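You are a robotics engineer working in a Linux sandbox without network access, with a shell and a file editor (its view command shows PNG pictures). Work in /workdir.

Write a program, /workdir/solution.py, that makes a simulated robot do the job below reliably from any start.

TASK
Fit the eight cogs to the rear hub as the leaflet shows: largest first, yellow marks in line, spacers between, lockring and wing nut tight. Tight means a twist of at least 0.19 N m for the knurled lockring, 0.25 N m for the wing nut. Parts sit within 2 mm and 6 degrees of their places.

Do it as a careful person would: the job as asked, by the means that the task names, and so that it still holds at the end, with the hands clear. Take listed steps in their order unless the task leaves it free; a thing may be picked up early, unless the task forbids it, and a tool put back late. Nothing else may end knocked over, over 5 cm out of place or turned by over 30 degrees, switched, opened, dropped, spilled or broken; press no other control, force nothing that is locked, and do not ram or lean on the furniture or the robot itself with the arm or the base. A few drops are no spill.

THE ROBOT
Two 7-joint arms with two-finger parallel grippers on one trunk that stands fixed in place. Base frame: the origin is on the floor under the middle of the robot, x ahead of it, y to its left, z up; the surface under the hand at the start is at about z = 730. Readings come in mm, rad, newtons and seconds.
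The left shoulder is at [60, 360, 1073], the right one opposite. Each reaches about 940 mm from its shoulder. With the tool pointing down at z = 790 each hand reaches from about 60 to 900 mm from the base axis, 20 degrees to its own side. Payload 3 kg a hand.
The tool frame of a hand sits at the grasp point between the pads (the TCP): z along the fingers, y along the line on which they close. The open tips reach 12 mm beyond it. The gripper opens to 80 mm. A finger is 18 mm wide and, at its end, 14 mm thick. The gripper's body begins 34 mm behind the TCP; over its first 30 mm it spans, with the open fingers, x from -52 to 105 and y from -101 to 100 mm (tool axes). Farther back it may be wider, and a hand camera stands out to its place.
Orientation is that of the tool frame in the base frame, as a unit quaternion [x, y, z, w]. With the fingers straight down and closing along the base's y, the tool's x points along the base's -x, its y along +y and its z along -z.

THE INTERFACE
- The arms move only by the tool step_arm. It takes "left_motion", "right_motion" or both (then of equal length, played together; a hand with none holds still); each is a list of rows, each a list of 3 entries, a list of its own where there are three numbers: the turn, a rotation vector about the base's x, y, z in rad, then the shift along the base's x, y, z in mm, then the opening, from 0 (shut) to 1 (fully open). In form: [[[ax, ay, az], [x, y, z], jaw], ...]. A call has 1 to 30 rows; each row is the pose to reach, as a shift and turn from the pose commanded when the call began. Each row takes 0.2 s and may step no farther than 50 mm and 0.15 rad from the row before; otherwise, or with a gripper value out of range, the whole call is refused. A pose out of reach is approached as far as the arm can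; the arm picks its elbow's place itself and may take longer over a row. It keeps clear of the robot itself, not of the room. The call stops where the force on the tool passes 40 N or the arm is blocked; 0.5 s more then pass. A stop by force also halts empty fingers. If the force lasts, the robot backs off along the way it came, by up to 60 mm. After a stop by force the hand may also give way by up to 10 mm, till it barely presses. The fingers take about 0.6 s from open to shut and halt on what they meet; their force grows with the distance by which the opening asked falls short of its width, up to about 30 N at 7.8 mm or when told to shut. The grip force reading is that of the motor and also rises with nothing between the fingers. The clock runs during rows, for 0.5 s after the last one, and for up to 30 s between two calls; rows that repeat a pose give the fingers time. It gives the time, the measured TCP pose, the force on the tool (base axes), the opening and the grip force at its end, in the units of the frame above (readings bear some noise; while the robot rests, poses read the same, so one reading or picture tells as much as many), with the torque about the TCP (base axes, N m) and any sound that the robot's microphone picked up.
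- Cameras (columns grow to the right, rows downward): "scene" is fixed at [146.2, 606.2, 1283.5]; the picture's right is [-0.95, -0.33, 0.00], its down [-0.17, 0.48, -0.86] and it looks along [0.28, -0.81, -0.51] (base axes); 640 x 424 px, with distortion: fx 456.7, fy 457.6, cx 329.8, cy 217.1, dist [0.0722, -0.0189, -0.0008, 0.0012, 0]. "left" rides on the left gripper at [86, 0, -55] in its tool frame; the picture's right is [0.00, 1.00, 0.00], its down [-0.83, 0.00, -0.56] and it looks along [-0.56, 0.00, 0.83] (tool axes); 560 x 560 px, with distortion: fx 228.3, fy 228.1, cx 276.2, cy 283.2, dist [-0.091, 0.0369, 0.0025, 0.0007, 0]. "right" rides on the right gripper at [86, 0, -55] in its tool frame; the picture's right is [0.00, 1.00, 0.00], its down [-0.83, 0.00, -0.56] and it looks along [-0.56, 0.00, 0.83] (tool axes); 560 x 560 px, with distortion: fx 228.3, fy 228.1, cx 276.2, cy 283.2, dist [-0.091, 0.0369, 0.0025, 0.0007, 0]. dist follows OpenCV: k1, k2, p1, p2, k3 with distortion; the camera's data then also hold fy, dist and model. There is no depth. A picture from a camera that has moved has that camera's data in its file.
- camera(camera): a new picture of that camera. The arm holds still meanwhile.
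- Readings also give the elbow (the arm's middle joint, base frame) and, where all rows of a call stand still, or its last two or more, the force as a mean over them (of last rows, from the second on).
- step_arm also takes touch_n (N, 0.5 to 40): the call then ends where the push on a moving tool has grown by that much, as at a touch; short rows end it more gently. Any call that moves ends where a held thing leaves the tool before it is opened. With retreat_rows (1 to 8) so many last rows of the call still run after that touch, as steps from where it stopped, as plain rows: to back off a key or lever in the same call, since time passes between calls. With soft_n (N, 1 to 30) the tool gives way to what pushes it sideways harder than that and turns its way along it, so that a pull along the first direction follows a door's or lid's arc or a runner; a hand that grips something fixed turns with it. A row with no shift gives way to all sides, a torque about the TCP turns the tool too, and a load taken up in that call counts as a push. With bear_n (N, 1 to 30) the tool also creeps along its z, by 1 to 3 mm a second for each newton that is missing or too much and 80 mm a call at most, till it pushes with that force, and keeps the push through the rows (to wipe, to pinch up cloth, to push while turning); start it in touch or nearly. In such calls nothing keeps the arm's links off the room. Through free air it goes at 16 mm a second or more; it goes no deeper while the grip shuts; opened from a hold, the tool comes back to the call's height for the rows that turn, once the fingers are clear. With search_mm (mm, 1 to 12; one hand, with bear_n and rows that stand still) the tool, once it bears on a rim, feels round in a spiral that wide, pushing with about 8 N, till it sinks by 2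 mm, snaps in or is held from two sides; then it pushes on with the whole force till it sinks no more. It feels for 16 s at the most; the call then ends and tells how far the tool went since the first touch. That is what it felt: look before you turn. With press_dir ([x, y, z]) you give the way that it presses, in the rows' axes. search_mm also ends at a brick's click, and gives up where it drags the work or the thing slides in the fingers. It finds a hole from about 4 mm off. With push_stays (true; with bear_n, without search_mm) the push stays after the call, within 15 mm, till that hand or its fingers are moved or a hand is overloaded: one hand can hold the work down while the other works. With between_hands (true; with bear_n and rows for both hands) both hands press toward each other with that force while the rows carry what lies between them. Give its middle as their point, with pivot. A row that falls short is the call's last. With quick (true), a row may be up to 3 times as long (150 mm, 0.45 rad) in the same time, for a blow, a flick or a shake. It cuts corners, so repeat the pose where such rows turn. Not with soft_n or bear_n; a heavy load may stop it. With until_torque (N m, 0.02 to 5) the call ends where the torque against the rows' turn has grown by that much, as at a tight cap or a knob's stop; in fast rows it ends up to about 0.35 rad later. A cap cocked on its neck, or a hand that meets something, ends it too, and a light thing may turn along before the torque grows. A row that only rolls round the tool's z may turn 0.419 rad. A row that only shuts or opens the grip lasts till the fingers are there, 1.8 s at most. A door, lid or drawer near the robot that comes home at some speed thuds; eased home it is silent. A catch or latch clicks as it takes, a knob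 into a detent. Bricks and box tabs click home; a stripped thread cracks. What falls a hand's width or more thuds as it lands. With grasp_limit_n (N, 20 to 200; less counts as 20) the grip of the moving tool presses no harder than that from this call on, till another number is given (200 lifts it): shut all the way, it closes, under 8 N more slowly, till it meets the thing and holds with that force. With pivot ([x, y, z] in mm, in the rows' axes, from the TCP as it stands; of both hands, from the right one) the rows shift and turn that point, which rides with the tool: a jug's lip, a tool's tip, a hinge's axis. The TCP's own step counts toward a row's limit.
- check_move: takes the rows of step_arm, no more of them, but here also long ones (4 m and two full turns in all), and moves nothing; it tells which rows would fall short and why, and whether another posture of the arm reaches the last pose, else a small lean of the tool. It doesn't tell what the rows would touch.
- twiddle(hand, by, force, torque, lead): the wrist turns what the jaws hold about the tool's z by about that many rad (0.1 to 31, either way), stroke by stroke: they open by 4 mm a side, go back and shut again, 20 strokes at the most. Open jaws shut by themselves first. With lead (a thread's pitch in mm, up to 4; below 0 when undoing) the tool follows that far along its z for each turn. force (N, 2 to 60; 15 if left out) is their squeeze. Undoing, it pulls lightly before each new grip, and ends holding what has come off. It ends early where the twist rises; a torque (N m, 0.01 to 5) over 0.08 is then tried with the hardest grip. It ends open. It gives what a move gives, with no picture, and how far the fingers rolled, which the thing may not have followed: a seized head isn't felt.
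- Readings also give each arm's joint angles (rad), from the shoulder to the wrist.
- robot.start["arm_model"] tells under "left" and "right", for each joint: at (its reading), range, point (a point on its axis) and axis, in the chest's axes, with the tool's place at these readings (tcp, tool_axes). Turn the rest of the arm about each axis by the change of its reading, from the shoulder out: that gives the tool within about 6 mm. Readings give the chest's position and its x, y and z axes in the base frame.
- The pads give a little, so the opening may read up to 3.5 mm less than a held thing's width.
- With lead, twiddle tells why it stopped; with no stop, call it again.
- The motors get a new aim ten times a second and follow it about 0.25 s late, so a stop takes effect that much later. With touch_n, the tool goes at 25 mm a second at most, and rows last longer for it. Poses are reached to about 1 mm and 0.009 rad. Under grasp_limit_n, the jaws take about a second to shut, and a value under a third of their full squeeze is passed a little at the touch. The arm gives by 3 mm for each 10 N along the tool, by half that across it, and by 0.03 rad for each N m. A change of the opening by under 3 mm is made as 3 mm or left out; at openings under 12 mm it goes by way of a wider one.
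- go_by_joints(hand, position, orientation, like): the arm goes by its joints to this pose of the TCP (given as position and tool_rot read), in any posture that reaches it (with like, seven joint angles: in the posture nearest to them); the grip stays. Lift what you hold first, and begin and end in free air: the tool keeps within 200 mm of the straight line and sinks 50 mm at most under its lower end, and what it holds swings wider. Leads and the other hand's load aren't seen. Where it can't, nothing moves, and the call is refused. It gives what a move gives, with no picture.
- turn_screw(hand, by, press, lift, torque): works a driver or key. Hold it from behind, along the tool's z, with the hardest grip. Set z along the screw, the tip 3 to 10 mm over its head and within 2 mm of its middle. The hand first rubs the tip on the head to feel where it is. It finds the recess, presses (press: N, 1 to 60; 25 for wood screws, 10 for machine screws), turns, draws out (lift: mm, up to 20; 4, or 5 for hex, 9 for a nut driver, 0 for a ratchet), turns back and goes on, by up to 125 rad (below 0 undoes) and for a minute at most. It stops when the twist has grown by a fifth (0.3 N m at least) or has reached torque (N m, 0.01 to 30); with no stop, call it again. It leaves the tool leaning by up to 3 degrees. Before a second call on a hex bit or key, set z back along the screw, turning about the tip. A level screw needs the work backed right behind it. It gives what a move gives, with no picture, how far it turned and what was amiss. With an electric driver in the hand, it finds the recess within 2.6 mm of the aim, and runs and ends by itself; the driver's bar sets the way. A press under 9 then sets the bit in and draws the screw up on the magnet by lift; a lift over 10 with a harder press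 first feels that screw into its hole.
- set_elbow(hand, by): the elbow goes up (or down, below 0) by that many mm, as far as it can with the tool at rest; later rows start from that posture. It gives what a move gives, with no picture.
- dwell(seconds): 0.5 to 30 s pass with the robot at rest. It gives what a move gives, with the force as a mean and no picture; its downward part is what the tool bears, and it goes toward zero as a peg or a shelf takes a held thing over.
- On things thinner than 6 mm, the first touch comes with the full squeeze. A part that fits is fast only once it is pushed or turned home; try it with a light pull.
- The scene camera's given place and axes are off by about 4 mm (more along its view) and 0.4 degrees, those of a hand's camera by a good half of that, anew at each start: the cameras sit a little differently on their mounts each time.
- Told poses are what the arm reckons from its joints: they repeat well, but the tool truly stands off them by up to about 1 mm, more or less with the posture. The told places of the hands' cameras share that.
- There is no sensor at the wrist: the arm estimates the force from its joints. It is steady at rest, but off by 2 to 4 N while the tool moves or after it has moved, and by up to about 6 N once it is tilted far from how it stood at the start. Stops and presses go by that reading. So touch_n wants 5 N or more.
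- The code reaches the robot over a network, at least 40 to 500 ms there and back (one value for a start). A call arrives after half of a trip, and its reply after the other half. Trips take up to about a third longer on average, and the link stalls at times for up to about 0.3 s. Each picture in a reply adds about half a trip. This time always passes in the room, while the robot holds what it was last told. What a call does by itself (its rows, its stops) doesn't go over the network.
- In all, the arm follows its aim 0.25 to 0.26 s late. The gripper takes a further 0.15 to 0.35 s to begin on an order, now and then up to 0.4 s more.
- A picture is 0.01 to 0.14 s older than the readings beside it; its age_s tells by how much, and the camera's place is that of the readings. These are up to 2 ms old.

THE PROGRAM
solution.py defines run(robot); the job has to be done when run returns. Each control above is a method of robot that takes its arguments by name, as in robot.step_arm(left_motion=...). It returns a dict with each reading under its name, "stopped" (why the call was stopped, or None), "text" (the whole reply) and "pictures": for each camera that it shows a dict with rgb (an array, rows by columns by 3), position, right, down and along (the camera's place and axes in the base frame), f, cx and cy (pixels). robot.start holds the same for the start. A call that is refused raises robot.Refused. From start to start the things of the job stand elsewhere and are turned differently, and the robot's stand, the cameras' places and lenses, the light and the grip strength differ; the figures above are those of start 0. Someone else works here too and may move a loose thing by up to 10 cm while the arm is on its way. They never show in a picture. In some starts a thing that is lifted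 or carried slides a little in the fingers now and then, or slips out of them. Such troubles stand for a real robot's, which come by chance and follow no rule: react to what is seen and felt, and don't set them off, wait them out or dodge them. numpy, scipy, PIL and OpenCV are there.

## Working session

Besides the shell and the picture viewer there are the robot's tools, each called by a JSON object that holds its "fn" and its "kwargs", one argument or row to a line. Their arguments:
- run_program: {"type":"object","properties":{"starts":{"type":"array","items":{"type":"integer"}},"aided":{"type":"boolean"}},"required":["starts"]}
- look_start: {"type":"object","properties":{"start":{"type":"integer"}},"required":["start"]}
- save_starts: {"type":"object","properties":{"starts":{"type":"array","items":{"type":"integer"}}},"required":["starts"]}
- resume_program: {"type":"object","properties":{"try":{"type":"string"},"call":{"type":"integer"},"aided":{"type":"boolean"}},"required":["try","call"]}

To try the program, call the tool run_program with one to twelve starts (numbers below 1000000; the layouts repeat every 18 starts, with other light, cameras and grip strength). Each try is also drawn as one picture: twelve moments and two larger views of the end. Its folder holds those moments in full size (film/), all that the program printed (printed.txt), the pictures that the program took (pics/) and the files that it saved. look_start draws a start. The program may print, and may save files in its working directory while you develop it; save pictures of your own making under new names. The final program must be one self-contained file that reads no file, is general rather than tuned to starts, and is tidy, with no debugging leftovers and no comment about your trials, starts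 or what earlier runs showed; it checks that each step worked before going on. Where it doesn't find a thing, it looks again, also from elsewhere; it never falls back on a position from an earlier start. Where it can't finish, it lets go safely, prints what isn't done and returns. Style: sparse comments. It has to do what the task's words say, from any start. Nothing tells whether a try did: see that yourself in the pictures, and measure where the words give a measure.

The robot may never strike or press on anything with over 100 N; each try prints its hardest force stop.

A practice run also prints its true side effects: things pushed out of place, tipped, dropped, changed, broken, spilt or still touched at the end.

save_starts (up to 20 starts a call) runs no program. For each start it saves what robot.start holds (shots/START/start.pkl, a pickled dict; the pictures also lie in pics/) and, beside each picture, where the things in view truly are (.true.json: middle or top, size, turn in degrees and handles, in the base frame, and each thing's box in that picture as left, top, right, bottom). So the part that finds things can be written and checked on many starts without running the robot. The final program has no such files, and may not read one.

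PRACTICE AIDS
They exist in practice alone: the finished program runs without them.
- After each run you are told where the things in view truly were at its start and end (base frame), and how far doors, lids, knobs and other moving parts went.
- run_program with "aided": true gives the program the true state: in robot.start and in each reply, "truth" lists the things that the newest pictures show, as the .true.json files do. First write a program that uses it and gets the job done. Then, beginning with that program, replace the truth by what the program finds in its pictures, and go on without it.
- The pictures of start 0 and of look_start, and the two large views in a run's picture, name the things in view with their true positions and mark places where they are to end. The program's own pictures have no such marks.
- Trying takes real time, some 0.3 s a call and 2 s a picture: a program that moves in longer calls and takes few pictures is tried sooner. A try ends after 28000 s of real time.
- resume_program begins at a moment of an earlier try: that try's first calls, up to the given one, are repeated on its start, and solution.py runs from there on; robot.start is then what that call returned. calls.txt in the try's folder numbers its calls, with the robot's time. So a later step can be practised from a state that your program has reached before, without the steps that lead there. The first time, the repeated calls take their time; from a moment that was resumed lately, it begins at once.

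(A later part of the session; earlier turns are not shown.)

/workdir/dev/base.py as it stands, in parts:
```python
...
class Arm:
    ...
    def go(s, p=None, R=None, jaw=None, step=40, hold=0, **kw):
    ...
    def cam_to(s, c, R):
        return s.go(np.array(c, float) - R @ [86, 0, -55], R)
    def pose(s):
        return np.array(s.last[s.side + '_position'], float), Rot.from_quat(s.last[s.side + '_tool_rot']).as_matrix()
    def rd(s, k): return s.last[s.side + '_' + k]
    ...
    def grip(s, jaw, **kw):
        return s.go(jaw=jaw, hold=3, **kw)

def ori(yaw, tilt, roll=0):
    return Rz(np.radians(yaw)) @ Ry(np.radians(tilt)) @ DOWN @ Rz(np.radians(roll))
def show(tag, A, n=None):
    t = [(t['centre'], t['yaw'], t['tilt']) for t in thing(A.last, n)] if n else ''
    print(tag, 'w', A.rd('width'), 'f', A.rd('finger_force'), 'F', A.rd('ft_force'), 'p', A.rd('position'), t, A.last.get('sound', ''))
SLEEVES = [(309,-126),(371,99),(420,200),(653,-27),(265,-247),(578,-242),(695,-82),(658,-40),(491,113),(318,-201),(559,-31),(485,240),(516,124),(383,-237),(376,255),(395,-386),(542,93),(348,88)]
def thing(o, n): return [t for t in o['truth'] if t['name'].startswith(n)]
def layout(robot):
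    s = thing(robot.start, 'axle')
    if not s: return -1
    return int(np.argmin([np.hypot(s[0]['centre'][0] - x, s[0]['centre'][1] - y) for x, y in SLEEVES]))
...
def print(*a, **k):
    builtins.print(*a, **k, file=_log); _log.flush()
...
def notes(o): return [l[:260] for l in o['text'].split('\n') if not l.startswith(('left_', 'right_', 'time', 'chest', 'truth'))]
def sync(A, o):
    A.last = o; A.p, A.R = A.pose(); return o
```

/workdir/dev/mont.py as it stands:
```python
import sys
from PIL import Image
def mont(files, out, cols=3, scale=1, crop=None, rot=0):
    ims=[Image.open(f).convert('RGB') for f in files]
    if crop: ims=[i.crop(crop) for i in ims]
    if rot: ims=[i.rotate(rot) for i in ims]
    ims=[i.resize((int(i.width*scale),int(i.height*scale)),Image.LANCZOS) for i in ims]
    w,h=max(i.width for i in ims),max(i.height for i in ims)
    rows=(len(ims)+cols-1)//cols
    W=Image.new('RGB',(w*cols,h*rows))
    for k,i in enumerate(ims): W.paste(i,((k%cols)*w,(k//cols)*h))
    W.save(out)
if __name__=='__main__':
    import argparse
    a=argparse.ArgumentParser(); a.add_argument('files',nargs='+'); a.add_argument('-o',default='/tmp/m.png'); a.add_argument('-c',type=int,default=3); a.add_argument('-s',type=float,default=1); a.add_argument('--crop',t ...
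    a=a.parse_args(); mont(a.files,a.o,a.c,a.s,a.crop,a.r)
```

{"fn": "resume_program", "kwargs": {
  "try": "014_start9",
  "call": 288,
  "aided": true
}}

```text
start 9: the program ran to its end; ended at 820 s after 63 calls; force stops 0; side effects: none; picture: runs/015_start9/film.png
truly, at the start (base frame, mm): twenty-one tooth cog middle [445.0, 150.0, 762.0], turned -80.0 degrees; cog spacer middle [550.0, -190.0, 756.0], turned -90.0 degrees; nineteen tooth cog middle [340.0, 245.0, 762.0], turned -115.0 degrees; cog spacer middle [550.0, -270.0, 756.0], turned -90.0 degrees; seventeen tooth cog middle [560.0, 150.0, 762.0], turned -60.0 degrees; cog spacer middle [550.0, -350.0, 756.0], turned -90.0 degrees; sixteen tooth cog middle [560.0, 255.0, 762.0], turned -105.0 degrees; cog spacer middle [475.0, -230.0, 756.0], turned -90.0 degrees; fifteen tooth cog middle [332.0, 135.0, 762.0], turned -90.0 degrees; cog spacer middle [475.0, -310.0, 756.0], turned -90.0 degrees; fourteen tooth cog middle [445.0, 260.0, 762.0], turned -70.0 degrees; cog spacer middle [475.0, -390.0, 756.0], turned -90.0 degrees; thirteen tooth cog middle [560.0, 55.0, 762.0], turned -125.0 degrees; cog spacer middle [400.0, -190.0, 756.0], turned -90.0 degrees; twelve tooth cog middle [445.0, 47.0, 762.0], turned -75.0 degrees; axle sleeve middle [318.0, -201.0, 748.0], turned 1.0 degrees
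truly, at the end (base frame, mm): twenty-one tooth cog middle [480.0, -65.0, 835.0], turned -90.0 degrees; cog spacer middle [480.0, -65.0, 842.0], turned -90.0 degrees; nineteen tooth cog middle [480.0, -65.0, 839.0], turned -90.0 degrees; cog spacer middle [480.0, -65.0, 851.0], turned -90.0 degrees; seventeen tooth cog middle [480.0, -65.0, 844.0], turned -90.0 degrees; sixteen tooth cog middle [480.0, -65.0, 849.0], turned -90.0 degrees; fifteen tooth cog middle [480.0, -65.0, 853.0], turned -90.0 degrees; fourteen tooth cog middle [480.0, -65.0, 858.0], turned -90.0 degrees; cog spacer middle [480.0, -65.0, 865.0], turned -60.0 degrees; thirteen tooth cog middle [480.0, -65.0, 862.0], turned -90.0 degrees; twelve tooth cog middle [480.0, -65.0, 867.0], turned -90.0 degrees; axle sleeve middle [480.0, -65.0, 881.0], turned 1.0 degrees; axle washer middle [480.0, -64.0, 891.0], turned -90.0 degrees; knurled lockring middle [480.0, -65.0, 873.0], turned -121.0 degrees; wing nut middle [326.0, -329.0, 750.0], turned -89.0 degrees; clamped rear hub middle [480.0, -65.0, 822.0], turned -90.0 degrees
```

```bash
cd /workdir; ls -d runs/015*; cut -c1-700 runs/015*/log.txt
```

```text
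runs/015_start9
[('axle sleeve', [318.0, -201.0, 748.0], [18.0, 18.0, 18.0], [739.0, 757.0])]
down w 59.9 f 0.1 F [-0.5, -1.6, 0.7] p [340.6, 35.3, 753.6] [] 
grip w 40.0 f 18.4 F [-0.6, -1.8, 1.0] p [340.7, 35.1, 753.7] [] 
[0.641, 0.515, 0.241, 2.382, -0.442, 0.279, 1.799]
 search [  0.5   0.3 886.1] [0.2, -1.4, 0.5] 39.9 ["right joints allow a turn about the tool's z of: [1.396, -4.887]", 'the right tool went since the first touch: [0.0, 0.0, 0.0]', 'stopped in row 3 (right hand): it sank and bears again, or is held from two sides; the commanded pose is now the measured one'] [0.3, 0.209, 0.305, 2.351, -0.119, 0.592, 0.7]
ring w 39.9 f 18.4 F [0.2, -1.4, 0.5] p [480.5, -64.7, 886.1] [] 
twiddle {'by': 30, 'lead': 1, 'force': 20, 'torque': 0.35} 64 [ -0.6   0.4 884. ] ['fingers rolled: 16.755', 'strokes: 6'] [] [0.28, -0.06, 0.12]
twiddle {'by': 30, 'lead': 1, 'force': 20, 'torque': 0.35} 65 [ -0.5   0.2 881.8] ['fingers rolled: 15.708', 'strokes: 6'] [] [0.1, -0.27, 0.0]
[('axle sleeve', [318.0, -201.0, 748.0], [18.0, 18.0, 18.0], [739.0, 757.0])]
down w 39.9 f 0.0 F [-0.2, -2.8, -1.0] p [317.7, -201.0, 757.6] [([318.0, -201.0, 748.0], 1.0, 0)] 
grip w 17.4 f 19.1 F [0.3, -2.8, -1.4] p [317.8, -200.9, 757.5] [([318.0, -201.0, 748.0], 1.0, 0)] 
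[0.449, 0.274, 0.075, 2.763, 0.356, 0.44, 0.178]
 search [ -0.4  -0.5 895.6] [0.9, -2.1, -0.7] 17.4 ["right joints allow a turn about the tool's z of: [1.745, -4.887]", 'the right tool went since the first touch: [-0.4, -0.5, 0.1]', 'stopped in row 3 (right hand): it sank and bears again, or is held from two sides; the commanded pose is now the measured one'] [0.461, 0.302, 0.098, 2.119, 0.182, 1.026, 0.442]
sleeve w 17.4 f 19.0 F [0.9, -2.1, -0.7] p [479.6, -65.5, 895.6] [([480.0, -65.0, 886.0], 1.0, 1)] 
open w 32.4 f 0.0 F [0.4, -2.9, -1.1] p [479.6, -65.5, 895.6] [([480.0, -65.0, 881.0], 1.0, 0)] 
[('axle sleeve', [480.0, -65.0, 881.0], [18.0, 18.0, 18.0], [872.0, 890.0])]
down w 40.4 f 0.1 F [-0.3, -1.3, 0.4] p [340.3, -125.7, 760.1] [] 
grip w 21.1 f 22.9 F [-1.0, -1.3, 0.1] p [340.3, -125.5, 760.1] [] 
[0.59, 0.323, 0.042, 2.772, -0.262, 0.049, 0.895]
 search [  0.3   0.7 899.3] [0.0, -2.4, -0.5] 20.8 ["right joints allow a turn about the tool's z of: [1.396, -4.887]", 'the right tool went since the first touch: [-0.1, 1.2, 0.0]', 'stopped in row 3 (right hand): it sank and bears again, or is held from two sides; the commanded pose is now the measured one'] [0.377, 0.176, 0.234, 2.346, -0.07, 0.627, 0.661]
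washer w 20.8 f 21.8 F [0.0, -2.4, -0.5] p [480.3, -64.3, 899.3] [] 
open w 35.8 f 0.1 F [-0.1, -2.2, -0.6] p [480.4, -64.3, 899.3] [] 
[('axle sleeve', [480.0, -65.0, 881.0], [18.0, 18.0, 18.0], [872.0, 890.0])]
down w 39.8 f 0.0 F [0.2, -1.2, -0.2] p [326.6, -328.8, 915.1] [] 
grip w 0.0 f 0.1 F [0.2, -1.0, 0.0] p [326.6, -328.8, 915.1] [] 
[0.925, -1.012, -1.101, 3.032, -1.045, 1.061, 0.794]
 search [   0.3    0.  1004.9] [-0.8, -1.7, -1.3] 0.0 ["right joints allow a turn about the tool's z of: [1.396, -4.887]"] [1.602, -0.038, -0.988, 2.276, -0.04, 0.887, 0.62]
nut w 0.0 f 0.0 F [-0.8, -1.7, -1.3] p [480.3, -65.0, 1004.9] [] 
[]
```

```bash
cd /workdir; for d in runs/008* runs/009* runs/01*; do echo $d $(stat -c %y $d/solution.py | cut -c12-19) $(stat -c %y $d/pics | cut -c12-19) $(stat -c %y $d/film | cut -c12-19) $(tail -1 $d/calls.txt); done; nproc; free -g | head -2; ps aux --sort=-%cpu | head -5 | cut -c1-150
```

```text
runs/008_start0 13:42:51 13:44:45 13:44:58 31 69.7 s camera
runs/008_start10 13:42:50 13:43:22 13:43:36 13 39.6 s camera
runs/008_start13 13:42:51 13:43:19 13:43:33 13 38.2 s camera
runs/008_start9 13:42:48 13:43:18 13:43:23 13 37.2 s camera
runs/009_start0 13:48:10 13:49:27 13:49:32 35 57.4 s camera
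runs/009_start9 13:48:10 13:52:38 13:52:46 70 95.3 s camera
runs/010_start9 14:18:34 14:21:32 14:21:38 77 109.9 s camera
runs/011_start6 14:23:31 14:23:49 14:23:53 21 22.7 s camera
runs/012_start6 14:24:58 14:35:39 14:35:59 70 273.5 s step_arm
runs/013_start0 14:37:38 14:41:44 14:42:10 35 78.3 s camera
runs/013_start10 14:37:38 14:41:37 14:42:03 35 85.2 s camera
runs/013_start6 14:37:38 14:43:40 14:44:10 35 109.1 s camera
runs/013_start9 14:37:36 14:44:14 14:44:41 35 126.0 s camera
runs/014_start9 14:53:05 15:28:10 15:28:26 288 569.6 s step_arm
runs/015_start9 15:30:24 16:19:01 16:19:27 351 820.0 s camera
2
               total        used        free      shared  buff/cache   available
Mem:               3           0           3           0           0           3
USER       PID %CPU %MEM    VSZ   RSS TTY      STAT START   TIME COMMAND
root         1  0.2  0.3  65128 12912 ?        S<Ll 13:06   0:28 /process_api --firecracker-init --addr 0.0.0.0:2024 --max-ws-buffer-size 32768 --bloc
root      2535  0.1  0.0      0     0 ?        I    16:17   0:00 [kdamond.0]
root       703  0.0  0.0      0     0 ?        I    13:13   0:00 [kworker/1:0-events]
```

```bash
cd /workdir; ls runs/015_start9/pics/*.png | tail -14; python3 dev/mont.py $(ls runs/015_start9/pics/*.png | tail -n 13 | head -10) -c 5 -s 1.1 --crop 140 160 420 440; for f in runs/014_start9/pics/*.true.json; do :; done; ls runs/014_start9/pics | grep -c true
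```

```text
runs/015_start9/pics/337_right.png
runs/015_start9/pics/343_right.png
runs/015_start9/pics/350_right.png
runs/015_start9/pics/357_right.png
runs/015_start9/pics/363_right.png
runs/015_start9/pics/367_right.png
runs/015_start9/pics/370_right.png
runs/015_start9/pics/373_right.png
runs/015_start9/pics/380_right.png
runs/015_start9/pics/386_right.png
runs/015_start9/pics/389_right.png
runs/015_start9/pics/395_right.png
runs/015_start9/pics/400_right.png
0
```

View /tmp/m.png

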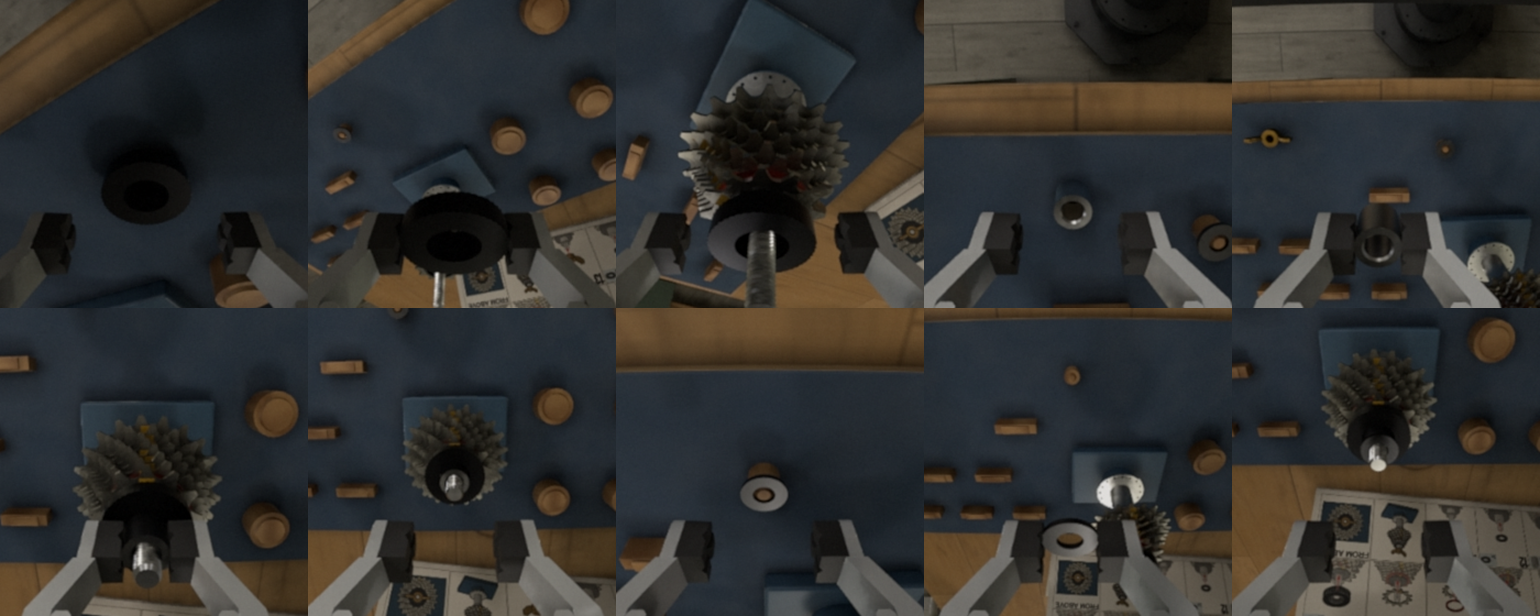

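```bash
cd /workdir; cat dev/base.py > solution.py; cat >> solution.py <<'E'

def run(robot):
    L, R = Arm(robot, 'left'), Arm(robot, 'right')
    H = np.array([480., -65, 0])
    def tr(o, n): return [(t['centre'], t['yaw'], t['tilt'], t['foot_top_z']) for t in thing(o, n)]
    def search(A):
        o = sync(A, robot.step_arm(**{A.side + '_motion': [[[0, 0, 0], [0, 0, 0], 0]] * 3}, bear_n=5, search_mm=3, press_dir=[0, 0, -1]))
        print(' search', A.p - H, A.rd('ft_force'), A.rd('width'), notes(o)[1:2], A.rd('joint angles'))
    def pick(c, z, Q, jaw, top=950):
        R.go([c[0], c[1], top], Q, jaw=jaw); R.go([c[0], c[1], z + 15]); R.go([c[0], c[1], z], step=5, touch_n=8)
        R.grip(0); show('grip', R); print(R.rd('joint angles'))
        R.go([c[0], c[1], top], step=25)
    def roll(by, jaw, pre=0, rate=0.41, **kw):
        n = int(np.ceil(abs(by) / rate)); z = R.R[:, 2]
        rows = [[[0, 0, 0], [0, 0, 0], jaw]] * pre + [[(z * by * k / n).tolist(), [0, 0, 0], jaw] for k in range(1, n + 1)]
        t0 = R.last['time_s']; q0 = R.rd('joint angles')[6]
        o = robot.step_arm(right_motion=rows, **kw); R.last = o; R.jaw = jaw
        if o['stopped']: R.p, R.R = R.pose()
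        else: R.R = Rot.from_rotvec(z * by).as_matrix() @ R.R
        print('  roll', round(by, 2), 'dq7', round(R.rd('joint angles')[6] - q0, 3), 'dt', round(o['time_s'] - t0, 1), R.pose()[0] - H, 'F', R.rd('ft_force'), 'T', R.rd('wrist_torque'), 'w', R.rd('width'), (o['stopped'] or '')[:110], o.get('sound'))
        return o
    def creep(n, d):
        for i in range(n):
            o = roll(d, 0, rate=0.05)
    R.go(R=ori(-30, 0))
    pick((340, 35), 755, ori(-30, 0), 0.75)
    R.go(H + [0, 0, 950], ori(0, 0)); roll(-3.9, 0); R.go(H + [0, 0, 925]); R.go(H + [0, 0, 891], step=5, touch_n=6)
    search(R)
    z = R.p[2]
    for k in range(11):
        o = roll(5.2, 0, pre=1, until_torque=0.25)
        if o['stopped']: break
        z -= 0.83
        roll(-5.2, 0.62, pre=1)
        R.go(H + [0, 0, z])
    print(R.rd('joint angles'))
    roll(-0.6, 0.62, pre=1); roll(0.001, 0, pre=1); creep(6, 0.04)
    roll(0.4, 0, rate=0.04, until_torque=0.4)
    roll(0.001, 0.62, pre=1); robot.camera(camera='right')
    R.go(H + [0, 0, 960], jaw=0.8); roll(1.2 - R.rd('joint angles')[6], 0.5); R.go(R=ori(0, 0))
    pick((318, -201), 758, ori(0, 20), 0.5, 900)
    R.go(H + [0, 0, 950]); R.go(H + [0, 0, 928]); search(R)
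    R.grip(0.4); R.go(H + [0, 0, 960])
    pick((340, -125), 761, ori(0, 0), 0.5, 920)
    R.go(H + [0, 0, 950]); R.go(H + [0, 0, 920]); search(R)
    R.grip(0.45); R.go(H + [0, 0, 960]); R.go(H + [-50, -220, 900])
    pick((326, -329), 753, ori(1, 0), 0.5, 810)
    R.go(H + [-50, -220, 900]); R.go(H + [0, 0, 950], ori(0, 0)); roll(-2.4, 0); robot.camera(camera='right'); R.go(H + [0, 0, 922]); search(R)
    z = R.p[2]
    for k in range(20):
        o = roll(np.pi, 0, pre=1, until_torque=0.25)
        if o['stopped']: break
        z -= 0.5
        roll(-np.pi, 0.85, pre=1)
        if k % 2: R.go(H + [0, 0, z])
        if k % 4 == 0: robot.camera(camera='right')
    robot.camera(camera='right')
    creep(6, 0.04)
    roll(0.4, 0, rate=0.04, until_torque=0.4)
    robot.camera(camera='right')
    roll(0.001, 0.85, pre=1)
    R.go(H + [0, 0, 960]); robot.camera(camera='right')
E
```

```text
(no output)
```

{"fn": "resume_program", "kwargs": {
  "try": "014_start9",
  "call": 288,
  "aided": true
}}

```text
start 9: the program ran to its end; ended at 800 s after 95 calls; force stops 1, the hardest at 40 N; side effects: none; picture: runs/016_start9/film.png
truly, at the start (base frame, mm): twenty-one tooth cog middle [445.0, 150.0, 762.0], turned -80.0 degrees; cog spacer middle [550.0, -190.0, 756.0], turned -90.0 degrees; nineteen tooth cog middle [340.0, 245.0, 762.0], turned -115.0 degrees; cog spacer middle [550.0, -270.0, 756.0], turned -90.0 degrees; seventeen tooth cog middle [560.0, 150.0, 762.0], turned -60.0 degrees; cog spacer middle [550.0, -350.0, 756.0], turned -90.0 degrees; sixteen tooth cog middle [560.0, 255.0, 762.0], turned -105.0 degrees; cog spacer middle [475.0, -230.0, 756.0], turned -90.0 degrees; fifteen tooth cog middle [332.0, 135.0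, 762.0], turned -90.0 degrees; cog spacer middle [475.0, -310.0, 756.0], turned -90.0 degrees; fourteen tooth cog middle [445.0, 260.0, 762.0], turned -70.0 degrees; cog spacer middle [475.0, -390.0, 756.0], turned -90.0 degrees; thirteen tooth cog middle [560.0, 55.0, 762.0], turned -125.0 degrees; cog spacer middle [400.0, -190.0, 756.0], turned -90.0 degrees; twelve tooth cog middle [445.0, 47.0, 762.0], turned -75.0 degrees; axle sleeve middle [318.0, -201.0, 748.0], turned 1.0 degrees
truly, at the end (base frame, mm): twenty-one tooth cog middle [482.0, -66.0, 835.0], turned -92.0 degrees; nineteen tooth cog middle [482.0, -67.0, 839.0], turned -92.0 degrees; seventeen tooth cog middle [482.0, -67.0, 844.0], turned -92.0 degrees; sixteen tooth cog middle [482.0, -67.0, 849.0], turned -92.0 degrees; fifteen tooth cog middle [482.0, -67.0, 853.0], turned -92.0 degrees; fourteen tooth cog middle [482.0, -67.0, 858.0], turned -92.0 degrees; cog spacer middle [482.0, -67.0, 865.0], turned -62.0 degrees; thirteen tooth cog middle [482.0, -67.0, 862.0], turned -92.0 degrees; twelve tooth cog middle [482.0, -67.0, 867.0], turned -92.0 degrees; axle sleeve middle [482.0, -66.0, 881.0], turned 3.0 degrees; axle washer middle [482.0, -66.0, 891.0], turned -92.0 degrees; knurled lockring middle [482.0, -66.0, 872.0], turned 161.0 degrees; wing nut middle [326.0, -329.0, 750.0], turned -89.0 degrees; clamped rear hub middle [482.0, -66.0, 822.0], turned -92.0 degrees; hub board middle [450.0, -65.0, 747.0], turned -90.0 degrees; hub leaflet middle [786.0, 33.0, 863.0], turned -98.0 degrees
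```

```bash
cd /workdir; ls -d runs/016*; cut -c1-230 runs/016*/log.txt
```

```text
runs/016_start9
grip w 39.8 f 23.1 F [0.3, -1.0, -0.2] p [340.6, 34.9, 755.6]  
[0.609, 0.513, 0.267, 2.382, -0.478, 0.29, 1.826]
  roll -3.9 dq7 -3.891 dt 3.1 [  0.4  -0.1 950.5] F [0.1, -1.9, -0.1] T [0.16, -0.13, 0.05] w 39.8  None
 search [ -0.4  -0.1 887.6] [0.3, -2.5, 0.2] 39.9 ['the right tool went since the first touch: [0.0, 0.0, 0.0]'] [0.105, 0.223, 0.497, 2.351, -0.183, 0.602, -3.161]
  roll 5.2 dq7 5.037 dt 6.1 [ -0.8   0.2 886.9] F [-1.1, -2.2, -4.1] T [0.26, -0.42, -0.01] w 39.9  None
  roll -5.2 dq7 -5.028 dt 4.0 [ -0.9   0.3 887.5] F [0.6, -1.3, -0.8] T [0.16, -0.1, 0.02] w 49.9  None
  roll 5.2 dq7 5.041 dt 4.4 [ -0.5   0.6 886. ] F [-3.8, -2.2, -0.8] T [0.13, -0.18, 0.17] w 39.9  None
  roll -5.2 dq7 -5.046 dt 4.0 [ -0.1   0.6 886.8] F [-0.6, -1.4, 0.3] T [0.12, -0.24, 0.04] w 49.9  None
  roll 5.2 dq7 5.034 dt 4.1 [ -0.8   0.6 885. ] F [-4.3, 0.2, 0.4] T [0.21, -0.23, 0.04] w 39.9  None
  roll -5.2 dq7 -5.044 dt 3.8 [  0.4   0.4 885.9] F [0.1, -1.9, -0.4] T [0.26, -0.08, 0.03] w 49.9  None
  roll 5.2 dq7 5.03 dt 4.3 [ -0.3   0.6 884.2] F [-3.8, 0.0, -0.1] T [0.14, 0.0, 0.08] w 39.9  None
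  roll -5.2 dq7 -5.037 dt 4.2 [ -0.1   0.3 885.8] F [0.5, -1.3, -1.3] T [0.11, 0.04, -0.1] w 49.9  None
  roll 5.2 dq7 5.018 dt 5.6 [ -0.6   0.5 883.4] F [-2.7, -3.0, -0.6] T [0.29, -0.06, 0.1] w 40.0  None
  roll -5.2 dq7 -5.039 dt 4.2 [  0.3   0.2 884.3] F [-0.7, -1.9, -0.6] T [0.17, -0.16, 0.06] w 50.1  None
  roll 5.2 dq7 5.039 dt 4.3 [ -0.2   0.5 882.4] F [-0.5, -3.3, -0.7] T [0.15, -0.15, 0.07] w 40.0  None
  roll -5.2 dq7 -5.028 dt 3.8 [  0.5  -0.1 883.8] F [-0.4, -0.8, 0.3] T [0.11, -0.23, 0.08] w 50.1  None
  roll 5.2 dq7 5.011 dt 3.9 [ -0.7   0.7 882. ] F [-3.4, 1.0, -0.1] T [0.2, -0.04, 0.15] w 40.0  None
  roll -5.2 dq7 -5.03 dt 4.3 [  0.1   0.5 883.3] F [-1.1, -1.9, -0.5] T [0.18, -0.14, 0.05] w 50.1  None
  roll 5.2 dq7 1.309 dt 2.3 [  0.1   0.  881.4] F [-1.0, -0.6, -0.6] T [0.09, -0.22, 0.03] w 40.0 stopped in row 6 (right hand): the torque grew by the amount asked; the commanded pose is now the measured one None
[0.278, 0.222, 0.325, 2.351, -0.124, 0.585, -1.841]
  roll -0.6 dq7 -0.578 dt 1.8 [ -0.1   0.4 881.7] F [-0.4, -1.0, -0.5] T [0.12, -0.21, -0.07] w 49.9  None
  roll 0.0 dq7 0.005 dt 2.1 [  0.    0.3 881.7] F [-0.4, -0.4, -0.5] T [0.04, -0.21, -0.02] w 39.9  None
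  roll 0.04 dq7 0.03 dt 1.0 [  0.    0.4 881.7] F [-1.0, -1.5, -0.1] T [0.06, -0.22, 0.28] w 40.0  None
  roll 0.04 dq7 0.04 dt 1.1 [  0.1   0.3 881.6] F [0.3, -1.1, -0.2] T [0.04, -0.08, 0.26] w 40.0  None
  roll 0.04 dq7 0.038 dt 1.0 [  0.2   0.3 881.6] F [-0.3, -1.7, 0.4] T [0.15, -0.13, 0.25] w 40.0  None
  roll 0.04 dq7 0.039 dt 1.0 [  0.2   0.3 881.6] F [-0.1, -1.3, -0.3] T [0.15, -0.16, 0.15] w 40.0  None
  roll 0.04 dq7 0.04 dt 1.0 [ -0.1   0.3 881.6] F [-0.9, -1.8, -0.4] T [0.14, -0.15, 0.08] w 39.9  None
  roll 0.04 dq7 0.033 dt 1.0 [  0.1   0.2 881.6] F [0.7, -2.3, -1.4] T [0.15, -0.05, 0.34] w 39.9  None
  roll 0.4 dq7 0.388 dt 3.2 [  0.    0.  881.5] F [-0.7, -2.8, 0.6] T [0.18, -0.12, 0.24] w 39.9  None
  roll 0.0 dq7 0.008 dt 1.4 [  0.    0.  881.5] F [-0.5, -2.2, -0.1] T [0.17, -0.13, -0.02] w 49.9  None
  roll 3.07 dq7 3.074 dt 2.4 [  0.   -0.1 959.7] F [0.1, -1.7, -0.6] T [0.15, -0.15, 0.05] w 39.9  None
grip w 17.3 f 22.4 F [-0.3, -2.5, -1.0] p [318.2, -201.0, 758.0]  
[0.291, 0.276, 0.206, 2.77, 0.265, 0.422, 0.236]
 search [ -0.2   0.3 894.5] [0.7, -3.8, -2.5] 17.3 ['the right tool went since the first touch: [0.0, 0.8, 0.0]'] [0.323, 0.314, 0.246, 2.114, 0.119, 1.025, 0.478]
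grip w 21.1 f 22.9 F [-0.5, -1.0, 0.3] p [339.8, -125.4, 760.5]  
[0.515, 0.326, 0.075, 2.761, -0.449, 0.058, 1.033]
 search [ -0.1   0.9 899.7] [-1.0, -1.8, -0.2] 21.1 ['the right tool went since the first touch: [0.2, 0.8, -0.1]'] [0.222, 0.183, 0.386, 2.349, -0.122, 0.623, 0.702]
STOP stopped in row 2 (right hand): the force on the tool passed its limit at 40 N (the reading
STOP stopped in row 2 (right hand): the force on the tool changed by as much as was asked; the 
grip w 0.0 f 17.7 F [-0.8, -1.2, 0.1] p [327.3, -327.6, 772.9]  
[-1.95, -0.304, 2.452, 2.892, 1.51, 0.19, -1.002]
  roll -2.4 dq7 -2.038 dt 2.0 [ -0.9  -1.  949.9] F [-0.2, -2.7, -1.3] T [0.28, -0.11, -0.01] w 0.0  None
 search [ -2.4  -4.5 917.6] [1.2, -3.2, 6.8] 0.0 ['the right tool went since the first touch: [-1.5, -2.9, 0.0]'] [-1.403, -0.283, 2.021, 2.347, 0.398, 0.705, -2.066]
  roll 3.14 dq7 2.741 dt 3.9 [ -3.2  -3.3 917.4] F [-1.6, -0.7, 1.9] T [0.18, -0.24, 0.04] w 0.0  None
  roll -3.14 dq7 -2.755 dt 3.2 [ -3.2  -3.4 915.6] F [0.5, -0.5, -0.2] T [0.07, 0.02, 0.0] w 67.6  None
  roll 3.14 dq7 2.658 dt 4.1 [ -2.8  -3.1 917.5] F [-0.9, -3.2, 2.4] T [0.16, -0.21, 0.06] w 0.0 stopped in row 9 (right hand): the held thing left the tool; the commanded pose is now the measured one None
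  roll 0.04 dq7 0.038 dt 1.5 [ -2.8  -3.3 917.5] F [-0.2, -1.4, -1.0] T [0.12, -0.14, 0.1] w 0.0  None
  roll 0.04 dq7 0.037 dt 1.0 [ -2.8  -3.4 917.5] F [-0.9, -0.8, -0.1] T [0.06, -0.23, 0.09] w 0.0  None
  roll 0.04 dq7 0.036 dt 1.0 [ -2.8  -3.4 917.5] F [-1.0, -0.9, -1.1] T [0.17, -0.3, 0.1] w 0.0  None
  roll 0.04 dq7 0.041 dt 1.0 [ -2.8  -3.5 917.5] F [-0.3, -1.2, -0.8] T [0.14, -0.18, 0.04] w 0.0  None
  roll 0.04 dq7 0.038 dt 1.0 [ -2.7  -3.5 917.5] F [-0.6, -1.1, -1.2] T [-0.01, -0.17, 0.12] w 0.0  None
  roll 0.04 dq7 0.033 dt 1.0 [ -2.8  -3.5 917.5] F [-0.6, -1.2, -0.6] T [0.07, -0.15, 0.05] w 0.0  None
  roll 0.4 dq7 0.374 dt 2.8 [ -3.   -3.3 917.7] F [0.0, -1.6, -1.6] T [0.09, -0.01, -0.01] w 0.0  None
  roll 0.0 dq7 -0.002 dt 2.3 [ -3.   -3.4 917.6] F [0.0, -1.5, -1.8] T [0.09, -0.02, -0.01] w 68.2  None
```

```bash
cd /workdir; cat dev/base.py > solution.py; cat >> solution.py <<'E'

def run(robot):
    L, R = Arm(robot, 'left'), Arm(robot, 'right')
    c = np.array(thing(robot.start, 'twenty')[0]['centre'])
    H = c + [35, -215, -762]
    k = layout(robot)
    def tr(n):
        o = robot.camera(camera='right')
        return [(t['name'][:5], t['centre'], t['yaw'], t['tilt'], t['foot_top_z']) for t in thing(o, n) + thing(o, 'clamped')]
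    def search(A):
        o = sync(A, robot.step_arm(**{A.side + '_motion': [[[0, 0, 0], [0, 0, 0], 0]] * 3}, bear_n=5, search_mm=3, press_dir=[0, 0, -1]))
        print(' search', A.p - H, A.rd('ft_force'), A.rd('width'), notes(o)[1:2], A.rd('joint angles'))
    def roll(by, jaw, pre=0, rate=0.41, quiet=False, **kw):
        n = int(np.ceil(abs(by) / rate)); z = R.R[:, 2]
        rows = [[[0, 0, 0], [0, 0, 0], jaw]] * pre + [[(z * by * k / n).tolist(), [0, 0, 0], jaw] for k in range(1, n + 1)]
        q0 = R.rd('joint angles')[6]
        o = robot.step_arm(right_motion=rows, **kw); R.last = o; R.jaw = jaw
        if o['stopped']: R.p, R.R = R.pose()
        else: R.R = Rot.from_rotvec(z * by).as_matrix() @ R.R
        if not quiet: print('  roll', round(by, 2), 'dq7', round(R.rd('joint angles')[6] - q0, 3), R.pose()[0] - H, 'F', R.rd('ft_force'), 'T', R.rd('wrist_torque'), 'w', R.rd('width'), R.rd('finger_force'), (o['stopped'] or '')[:70], o.get('sound'))
        return o
    def T(): return np.round([robot.dwell(seconds=0.5)['right_wrist_torque'][2] for i in range(5)], 2)
    L.go([450, 400, 1050])
    nut = k in (6, 16, 7)
    name = 'wing' if nut else 'knurl'
    g = H + ([-150, -260, 0] if nut else [-140, 100, 0])
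    R.go(g + ([40, 0, 830] if nut else [0, 0, 950]), ori(0, 0) if nut else ori(-30, 0)); 
    if not nut: R.go(g + [10, 0, 800])
    t = tr(name); print(t); t = t[0]
    Q = ori((t[2] + 70) % 180 - 70, 0) if nut else ori(-30, 0)
    c = np.array([*t[1][:2], 0])
    R.go(c + [0, 0, 790], Q, jaw=0.5 if nut else 0.75); R.go(c + [0, 0, 754], step=5, touch_n=8); R.grip(0); show('grip', R)
    R.go(c + [0, 0, 950]); R.go(H + [0, 0, 950], ori(0, 0)); roll(-2.4 if nut else -3.9, 0)
    R.go(H + [0, 0, 925]); 
    if not nut: R.go(H + [0, 0, 891], step=5, touch_n=6)
    search(R); print(tr(name))
    z = R.p[2]; S = np.pi if nut else 5.2; J = 0.85 if nut else 0.62
    roll(0.001, J, pre=1); print('released', tr(name))
    for k in range(40):
        o = roll(S, 0, pre=1, until_torque=0.25)
        if o['stopped']: break
        z -= S / 6.283
        roll(-S, J, pre=1, quiet=True)
        if k % 2: R.go(H + [0, 0, z])
        if k % 4 == 0: print(tr(name))
    print('stopped', tr(name), T())
    roll(0.001, J, pre=1); print('open', T(), tr(name))
    roll(0.001, 0, pre=3); print('shut', T())
    for rate in (0.02, 0.02, 0.1, 0.3):
        roll(0.1 if rate < 0.05 else 0.3, 0, rate=rate); print(rate, T(), tr(name))
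    roll(0.001, J, pre=1); print('open', T(), tr(name))
E
```

```text
(no output)
```

{"fn": "run_program", "kwargs": {
  "starts": [9,0,13,6,16],
  "aided": true
}}

```text
start 9: the program crashed; ended at 7 s after 4 calls; force stops 0; side effects: none; picture: runs/017_start9/film.png
truly, at the start (base frame, mm): twenty-one tooth cog middle [445.0, 150.0, 762.0], turned -80.0 degrees; cog spacer middle [550.0, -190.0, 756.0], turned -90.0 degrees; nineteen tooth cog middle [340.0, 245.0, 762.0], turned -115.0 degrees; cog spacer middle [550.0, -270.0, 756.0], turned -90.0 degrees; seventeen tooth cog middle [560.0, 150.0, 762.0], turned -60.0 degrees; cog spacer middle [550.0, -350.0, 756.0], turned -90.0 degrees; sixteen tooth cog middle [560.0, 255.0, 762.0], turned -105.0 degrees; cog spacer middle [475.0, -230.0, 756.0], turned -90.0 degrees; fifteen tooth cog middle [332.0, 135.0, 762.0], turned -90.0 degrees; cog spacer middle [475.0, -310.0, 756.0], turned -90.0 degrees; fourteen tooth cog middle [445.0, 260.0, 762.0], turned -70.0 degrees; cog spacer middle [475.0, -390.0, 756.0], turned -90.0 degrees; thirteen tooth cog middle [560.0, 55.0, 762.0], turned -125.0 degrees; cog spacer middle [400.0, -190.0, 756.0], turned -90.0 degrees; twelve tooth cog middle [445.0, 47.0, 762.0], turned -75.0 degrees; axle sleeve middle [318.0, -201.0, 748.0], turned 1.0 degrees
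truly, at the end (base frame, mm): twenty-one tooth cog middle [445.0, 150.0, 762.0], turned -80.0 degrees; cog spacer middle [550.0, -190.0, 756.0], turned -90.0 degrees; nineteen tooth cog middle [340.0, 245.0, 762.0], turned -115.0 degrees; cog spacer middle [550.0, -270.0, 756.0], turned -90.0 degrees; seventeen tooth cog middle [560.0, 150.0, 762.0], turned -60.0 degrees; cog spacer middle [550.0, -350.0, 756.0], turned -90.0 degrees; sixteen tooth cog middle [560.0, 255.0, 762.0], turned -105.0 degrees; cog spacer middle [475.0, -230.0, 756.0], turned -90.0 degrees; fifteen tooth cog middle [332.0, 135.0, 762.0], turned -90.0 degrees; cog spacer middle [475.0, -310.0, 756.0], turned -90.0 degrees; fourteen tooth cog middle [445.0, 260.0, 762.0], turned -70.0 degrees; cog spacer middle [475.0, -390.0, 756.0], turned -90.0 degrees; thirteen tooth cog middle [560.0, 55.0, 762.0], turned -125.0 degrees; twelve tooth cog middle [445.0, 47.0, 762.0], turned -75.0 degrees; axle sleeve middle [318.0, -201.0, 748.0], turned 1.0 degrees; axle washer middle [340.0, -125.0, 752.0], turned -90.0 degrees
Traceback (most recent call last):
  File "solution.py", line 104, in run
    t = tr(name); print(t); t = t[0]
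                                ~^^^
IndexError: list index out of range

start 0: the program crashed; ended at 7 s after 4 calls; force stops 0; side effects: none; picture: runs/017_start0/film.png
truly, at the start (base frame, mm): twenty-one tooth cog middle [445.0, 50.0, 762.0], turned -80.0 degrees; cog spacer middle [550.0, -290.0, 756.0], turned -90.0 degrees; nineteen tooth cog middle [340.0, 145.0, 762.0], turned -115.0 degrees; cog spacer middle [550.0, -370.0, 756.0], turned -90.0 degrees; seventeen tooth cog middle [560.0, 50.0, 762.0], turned -60.0 degrees; cog spacer middle [550.0, -450.0, 756.0], turned -90.0 degrees; sixteen tooth cog middle [560.0, 155.0, 762.0], turned -105.0 degrees; cog spacer middle [475.0, -330.0, 756.0], turned -90.0 degrees; fifteen tooth cog middle [332.0, 35.0, 762.0], turned -90.0 degrees; cog spacer middle [475.0, -410.0, 756.0], turned -90.0 degrees; fourteen tooth cog middle [445.0, 160.0, 762.0], turned -70.0 degrees; cog spacer middle [475.0, -490.0, 756.0], turned -90.0 degrees; thirteen tooth cog middle [560.0, -45.0, 762.0], turned -125.0 degrees; cog spacer middle [400.0, -290.0, 756.0], turned -90.0 degrees; twelve tooth cog middle [445.0, -53.0, 762.0], turned -75.0 degrees; axle sleeve middle [309.0, -126.0, 748.0], turned 16.0 degrees
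truly, at the end (base frame, mm): twenty-one tooth cog middle [445.0, 50.0, 762.0], turned -80.0 degrees; cog spacer middle [550.0, -290.0, 756.0], turned -90.0 degrees; nineteen tooth cog middle [340.0, 145.0, 762.0], turned -115.0 degrees; cog spacer middle [550.0, -370.0, 756.0], turned -90.0 degrees; seventeen tooth cog middle [560.0, 50.0, 762.0], turned -60.0 degrees; cog spacer middle [550.0, -450.0, 756.0], turned -90.0 degrees; sixteen tooth cog middle [560.0, 155.0, 762.0], turned -105.0 degrees; cog spacer middle [475.0, -330.0, 756.0], turned -90.0 degrees; fifteen tooth cog middle [332.0, 35.0, 762.0], turned -90.0 degrees; fourteen tooth cog middle [445.0, 160.0, 762.0], turned -70.0 degrees; thirteen tooth cog middle [560.0, -45.0, 762.0], turned -125.0 degrees; cog spacer middle [400.0, -290.0, 756.0], turned -90.0 degrees; twelve tooth cog middle [445.0, -53.0, 762.0], turned -75.0 degrees; axle sleeve middle [309.0, -126.0, 748.0], turned 16.0 degrees; axle washer middle [340.0, -225.0, 752.0], turned -90.0 degrees; knurled lockring middle [365.0, -126.0, 746.0], turned -78.0 degrees
Traceback (most recent call last):
  File "solution.py", line 104, in run
    t = tr(name); print(t); t = t[0]
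                                ~^^^
IndexError: list index out of range

start 13: the program crashed; ended at 7 s after 4 calls; force stops 0; side effects: none; picture: runs/017_start13/film.png
truly, at the start (base frame, mm): twenty-one tooth cog middle [445.0, 150.0, 762.0], turned -80.0 degrees; cog spacer middle [550.0, -190.0, 756.0], turned -90.0 degrees; nineteen tooth cog middle [340.0, 245.0, 762.0], turned -115.0 degrees; cog spacer middle [550.0, -270.0, 756.0], turned -90.0 degrees; seventeen tooth cog middle [560.0, 150.0, 762.0], turned -60.0 degrees; cog spacer middle [550.0, -350.0, 756.0], turned -90.0 degrees; sixteen tooth cog middle [560.0, 255.0, 762.0], turned -105.0 degrees; cog spacer middle [475.0, -230.0, 756.0], turned -90.0 degrees; fifteen tooth cog middle [332.0, 135.0, 762.0], turned -90.0 degrees; cog spacer middle [475.0, -310.0, 756.0], turned -90.0 degrees; fourteen tooth cog middle [445.0, 260.0, 762.0], turned -70.0 degrees; cog spacer middle [475.0, -390.0, 756.0], turned -90.0 degrees; thirteen tooth cog middle [560.0, 55.0, 762.0], turned -125.0 degrees; cog spacer middle [400.0, -190.0, 756.0], turned -90.0 degrees; twelve tooth cog middle [445.0, 47.0, 762.0], turned -75.0 degrees; axle sleeve middle [383.0, -237.0, 748.0], turned -109.0 degrees
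truly, at the end (base frame, mm): twenty-one tooth cog middle [445.0, 150.0, 762.0], turned -80.0 degrees; cog spacer middle [550.0, -190.0, 756.0], turned -90.0 degrees; nineteen tooth cog middle [340.0, 245.0, 762.0], turned -115.0 degrees; cog spacer middle [550.0, -270.0, 756.0], turned -90.0 degrees; seventeen tooth cog middle [560.0, 150.0, 762.0], turned -60.0 degrees; cog spacer middle [550.0, -350.0, 756.0], turned -90.0 degrees; sixteen tooth cog middle [560.0, 255.0, 762.0], turned -105.0 degrees; cog spacer middle [475.0, -230.0, 756.0], turned -90.0 degrees; fifteen tooth cog middle [332.0, 135.0, 762.0], turned -90.0 degrees; cog spacer middle [475.0, -310.0, 756.0], turned -90.0 degrees; fourteen tooth cog middle [445.0, 260.0, 762.0], turned -70.0 degrees; cog spacer middle [475.0, -390.0, 756.0], turned -90.0 degrees; thirteen tooth cog middle [560.0, 55.0, 762.0], turned -125.0 degrees; cog spacer middle [400.0, -190.0, 756.0], turned -90.0 degrees; twelve tooth cog middle [445.0, 47.0, 762.0], turned -75.0 degrees; axle sleeve middle [383.0, -237.0, 748.0], turned -109.0 degrees
Traceback (most recent call last):
  File "solution.py", line 104, in run
    t = tr(name); print(t); t = t[0]
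                                ~^^^
IndexError: list index out of range

start 6: the program crashed; ended at 4 s after 3 calls; force stops 0; side effects: none; picture: runs/017_start6/film.png
truly, at the start (base frame, mm): twenty-one tooth cog middle [545.0, 100.0, 762.0], turned -80.0 degrees; cog spacer middle [650.0, -240.0, 756.0], turned -90.0 degrees; nineteen tooth cog middle [440.0, 195.0, 762.0], turned -115.0 degrees; cog spacer middle [650.0, -320.0, 756.0], turned -90.0 degrees; seventeen tooth cog middle [660.0, 100.0, 762.0], turned -60.0 degrees; cog spacer middle [650.0, -400.0, 756.0], turned -90.0 degrees; sixteen tooth cog middle [660.0, 205.0, 762.0], turned -105.0 degrees; cog spacer middle [575.0, -280.0, 756.0], turned -90.0 degrees; fifteen tooth cog middle [432.0, 85.0, 762.0], turned -90.0 degrees; cog spacer middle [575.0, -360.0, 756.0], turned -90.0 degrees; fourteen tooth cog middle [545.0, 210.0, 762.0], turned -70.0 degrees; cog spacer middle [575.0, -440.0, 756.0], turned -90.0 degrees; thirteen tooth cog middle [660.0, 5.0, 762.0], turned -125.0 degrees; cog spacer middle [500.0, -240.0, 756.0], turned -90.0 degrees; twelve tooth cog middle [545.0, -3.0, 762.0], turned -75.0 degrees; axle sleeve middle [695.0, -82.0, 748.0], turned -22.0 degrees
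truly, at the end (base frame, mm): twenty-one tooth cog middle [545.0, 100.0, 762.0], turned -80.0 degrees; cog spacer middle [650.0, -240.0, 756.0], turned -90.0 degrees; nineteen tooth cog middle [440.0, 195.0, 762.0], turned -115.0 degrees; cog spacer middle [650.0, -320.0, 756.0], turned -90.0 degrees; seventeen tooth cog middle [660.0, 100.0, 762.0], turned -60.0 degrees; cog spacer middle [650.0, -400.0, 756.0], turned -90.0 degrees; sixteen tooth cog middle [660.0, 205.0, 762.0], turned -105.0 degrees; cog spacer middle [575.0, -280.0, 756.0], turned -90.0 degrees; fifteen tooth cog middle [432.0, 85.0, 762.0], turned -90.0 degrees; cog spacer middle [575.0, -360.0, 756.0], turned -90.0 degrees; fourteen tooth cog middle [545.0, 210.0, 762.0], turned -70.0 degrees; cog spacer middle [575.0, -440.0, 756.0], turned -90.0 degrees; thirteen tooth cog middle [660.0, 5.0, 762.0], turned -125.0 degrees; cog spacer middle [500.0, -240.0, 756.0], turned -90.0 degrees; twelve tooth cog middle [545.0, -3.0, 762.0], turned -75.0 degrees; axle sleeve middle [695.0, -82.0, 748.0], turned -22.0 degrees
Traceback (most recent call last):
  File "solution.py", line 104, in run
    t = tr(name); print(t); t = t[0]
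                                ~^^^
IndexError: list index out of range

start 16: the program crashed; ended at 5 s after 3 calls; force stops 0; side effects: none; picture: runs/017_start16/film.png
truly, at the start (base frame, mm): twenty-one tooth cog middle [545.0, 150.0, 762.0], turned -80.0 degrees; cog spacer middle [650.0, -190.0, 756.0], turned -90.0 degrees; nineteen tooth cog middle [440.0, 245.0, 762.0], turned -115.0 degrees; cog spacer middle [650.0, -270.0, 756.0], turned -90.0 degrees; seventeen tooth cog middle [660.0, 150.0, 762.0], turned -60.0 degrees; cog spacer middle [650.0, -350.0, 756.0], turned -90.0 degrees; sixteen tooth cog middle [660.0, 255.0, 762.0], turned -105.0 degrees; cog spacer middle [575.0, -230.0, 756.0], turned -90.0 degrees; fifteen tooth cog middle [432.0, 135.0, 762.0], turned -90.0 degrees; cog spacer middle [575.0, -310.0, 756.0], turned -90.0 degrees; fourteen tooth cog middle [545.0, 260.0, 762.0], turned -70.0 degrees; cog spacer middle [575.0, -390.0, 756.0], turned -90.0 degrees; thirteen tooth cog middle [660.0, 55.0, 762.0], turned -125.0 degrees; cog spacer middle [500.0, -190.0, 756.0], turned -90.0 degrees; twelve tooth cog middle [545.0, 47.0, 762.0], turned -75.0 degrees; axle sleeve middle [542.0, 93.0, 748.0], turned -55.0 degrees
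truly, at the end (base frame, mm): twenty-one tooth cog middle [545.0, 150.0, 762.0], turned -80.0 degrees; cog spacer middle [650.0, -190.0, 756.0], turned -90.0 degrees; nineteen tooth cog middle [440.0, 245.0, 762.0], turned -115.0 degrees; cog spacer middle [650.0, -270.0, 756.0], turned -90.0 degrees; seventeen tooth cog middle [660.0, 150.0, 762.0], turned -60.0 degrees; cog spacer middle [650.0, -350.0, 756.0], turned -90.0 degrees; sixteen tooth cog middle [660.0, 255.0, 762.0], turned -105.0 degrees; cog spacer middle [575.0, -230.0, 756.0], turned -90.0 degrees; fifteen tooth cog middle [432.0, 135.0, 762.0], turned -90.0 degrees; cog spacer middle [575.0, -310.0, 756.0], turned -90.0 degrees; fourteen tooth cog middle [545.0, 260.0, 762.0], turned -70.0 degrees; cog spacer middle [575.0, -390.0, 756.0], turned -90.0 degrees; thirteen tooth cog middle [660.0, 55.0, 762.0], turned -125.0 degrees; cog spacer middle [500.0, -190.0, 756.0], turned -90.0 degrees; twelve tooth cog middle [545.0, 47.0, 762.0], turned -75.0 degrees; axle sleeve middle [542.0, 93.0, 748.0], turned -55.0 degrees
Traceback (most recent call last):
  File "solution.py", line 104, in run
    t = tr(name); print(t); t = t[0]
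                                ~^^^
IndexError: list index out of range
```

```bash
cd /workdir; cat dev/base.py > solution.py; cat >> solution.py <<'E'

def run(robot):
    L, R = Arm(robot, 'left'), Arm(robot, 'right')
    c = np.array(thing(robot.start, 'twenty')[0]['centre'])
    H = c + [35, -215, -762]
    sl = np.array(SLEEVES[layout(robot)] + (748,)) if layout(robot) >= 0 else None
    meta = []
    def snap(A, tag):
        o = robot.camera(camera=A.side); pic = o['pictures'][A.side]
        meta.append(dict(tag=tag, side=A.side, pose=A.pose(), width=A.rd('width'), q=A.rd('joint angles'), pic=pic))
    Q = ori(0, 34)
    L.cam_to([540, 170, 1130], Q); R.cam_to([540, -250, 1130], Q); snap(L, 'high'); snap(R, 'high')
    L.cam_to(H + [10, 300, 1000], Q); R.cam_to(H + [10, -280, 1000], Q); snap(L, 'mid'); snap(R, 'mid')
    L.cam_to(H + [10, 100, 1020], Q); snap(L, 'mid')
    L.go(H + [0, 0, 950], ori(80, 34)); snap(L, 'hub34')
    L.go(H + [-35, 112, 815], ori(100, 34)); snap(L, 'cog12')
    L.go(H + [-35, 215, 830], ori(100, 34)); L.go(R=ori(-80, 0)); snap(L, 'cog21')
    L.go(H + [0, 380, 1000], ori(0, 0))
    R.cam_to(H + [10, -90, 1020], Q); snap(R, 'mid')
    R.go(H + [0, 0, 945], ori(0, 0)); snap(R, 'hub0')
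    R.go(H + [-140, 100, 930]); R.go(H + [-140, 100, 800]); snap(R, 'ring')
    R.go(H + [-140, -60, 805]); snap(R, 'washer')
    R.go(H + [-5, -245, 810], ori(-90, 34)); snap(R, 'spacer')
    R.go(H + [-150, -260, 810]); snap(R, 'nut')
    if sl is not None:
        R.go(H + [0, -300, 1000])
        A = L if sl[1] > H[1] else R
        Q = ori(90 if A is L else -90, 34)
        A.go([sl[0], sl[1], 960], Q); A.go([sl[0], sl[1], 830], touch_n=10); snap(A, 'sleeve')
    pickle.dump(dict(H=H, sleeve=sl, views=meta), open('views.pkl', 'wb'))
E
```

```text
(no output)
```

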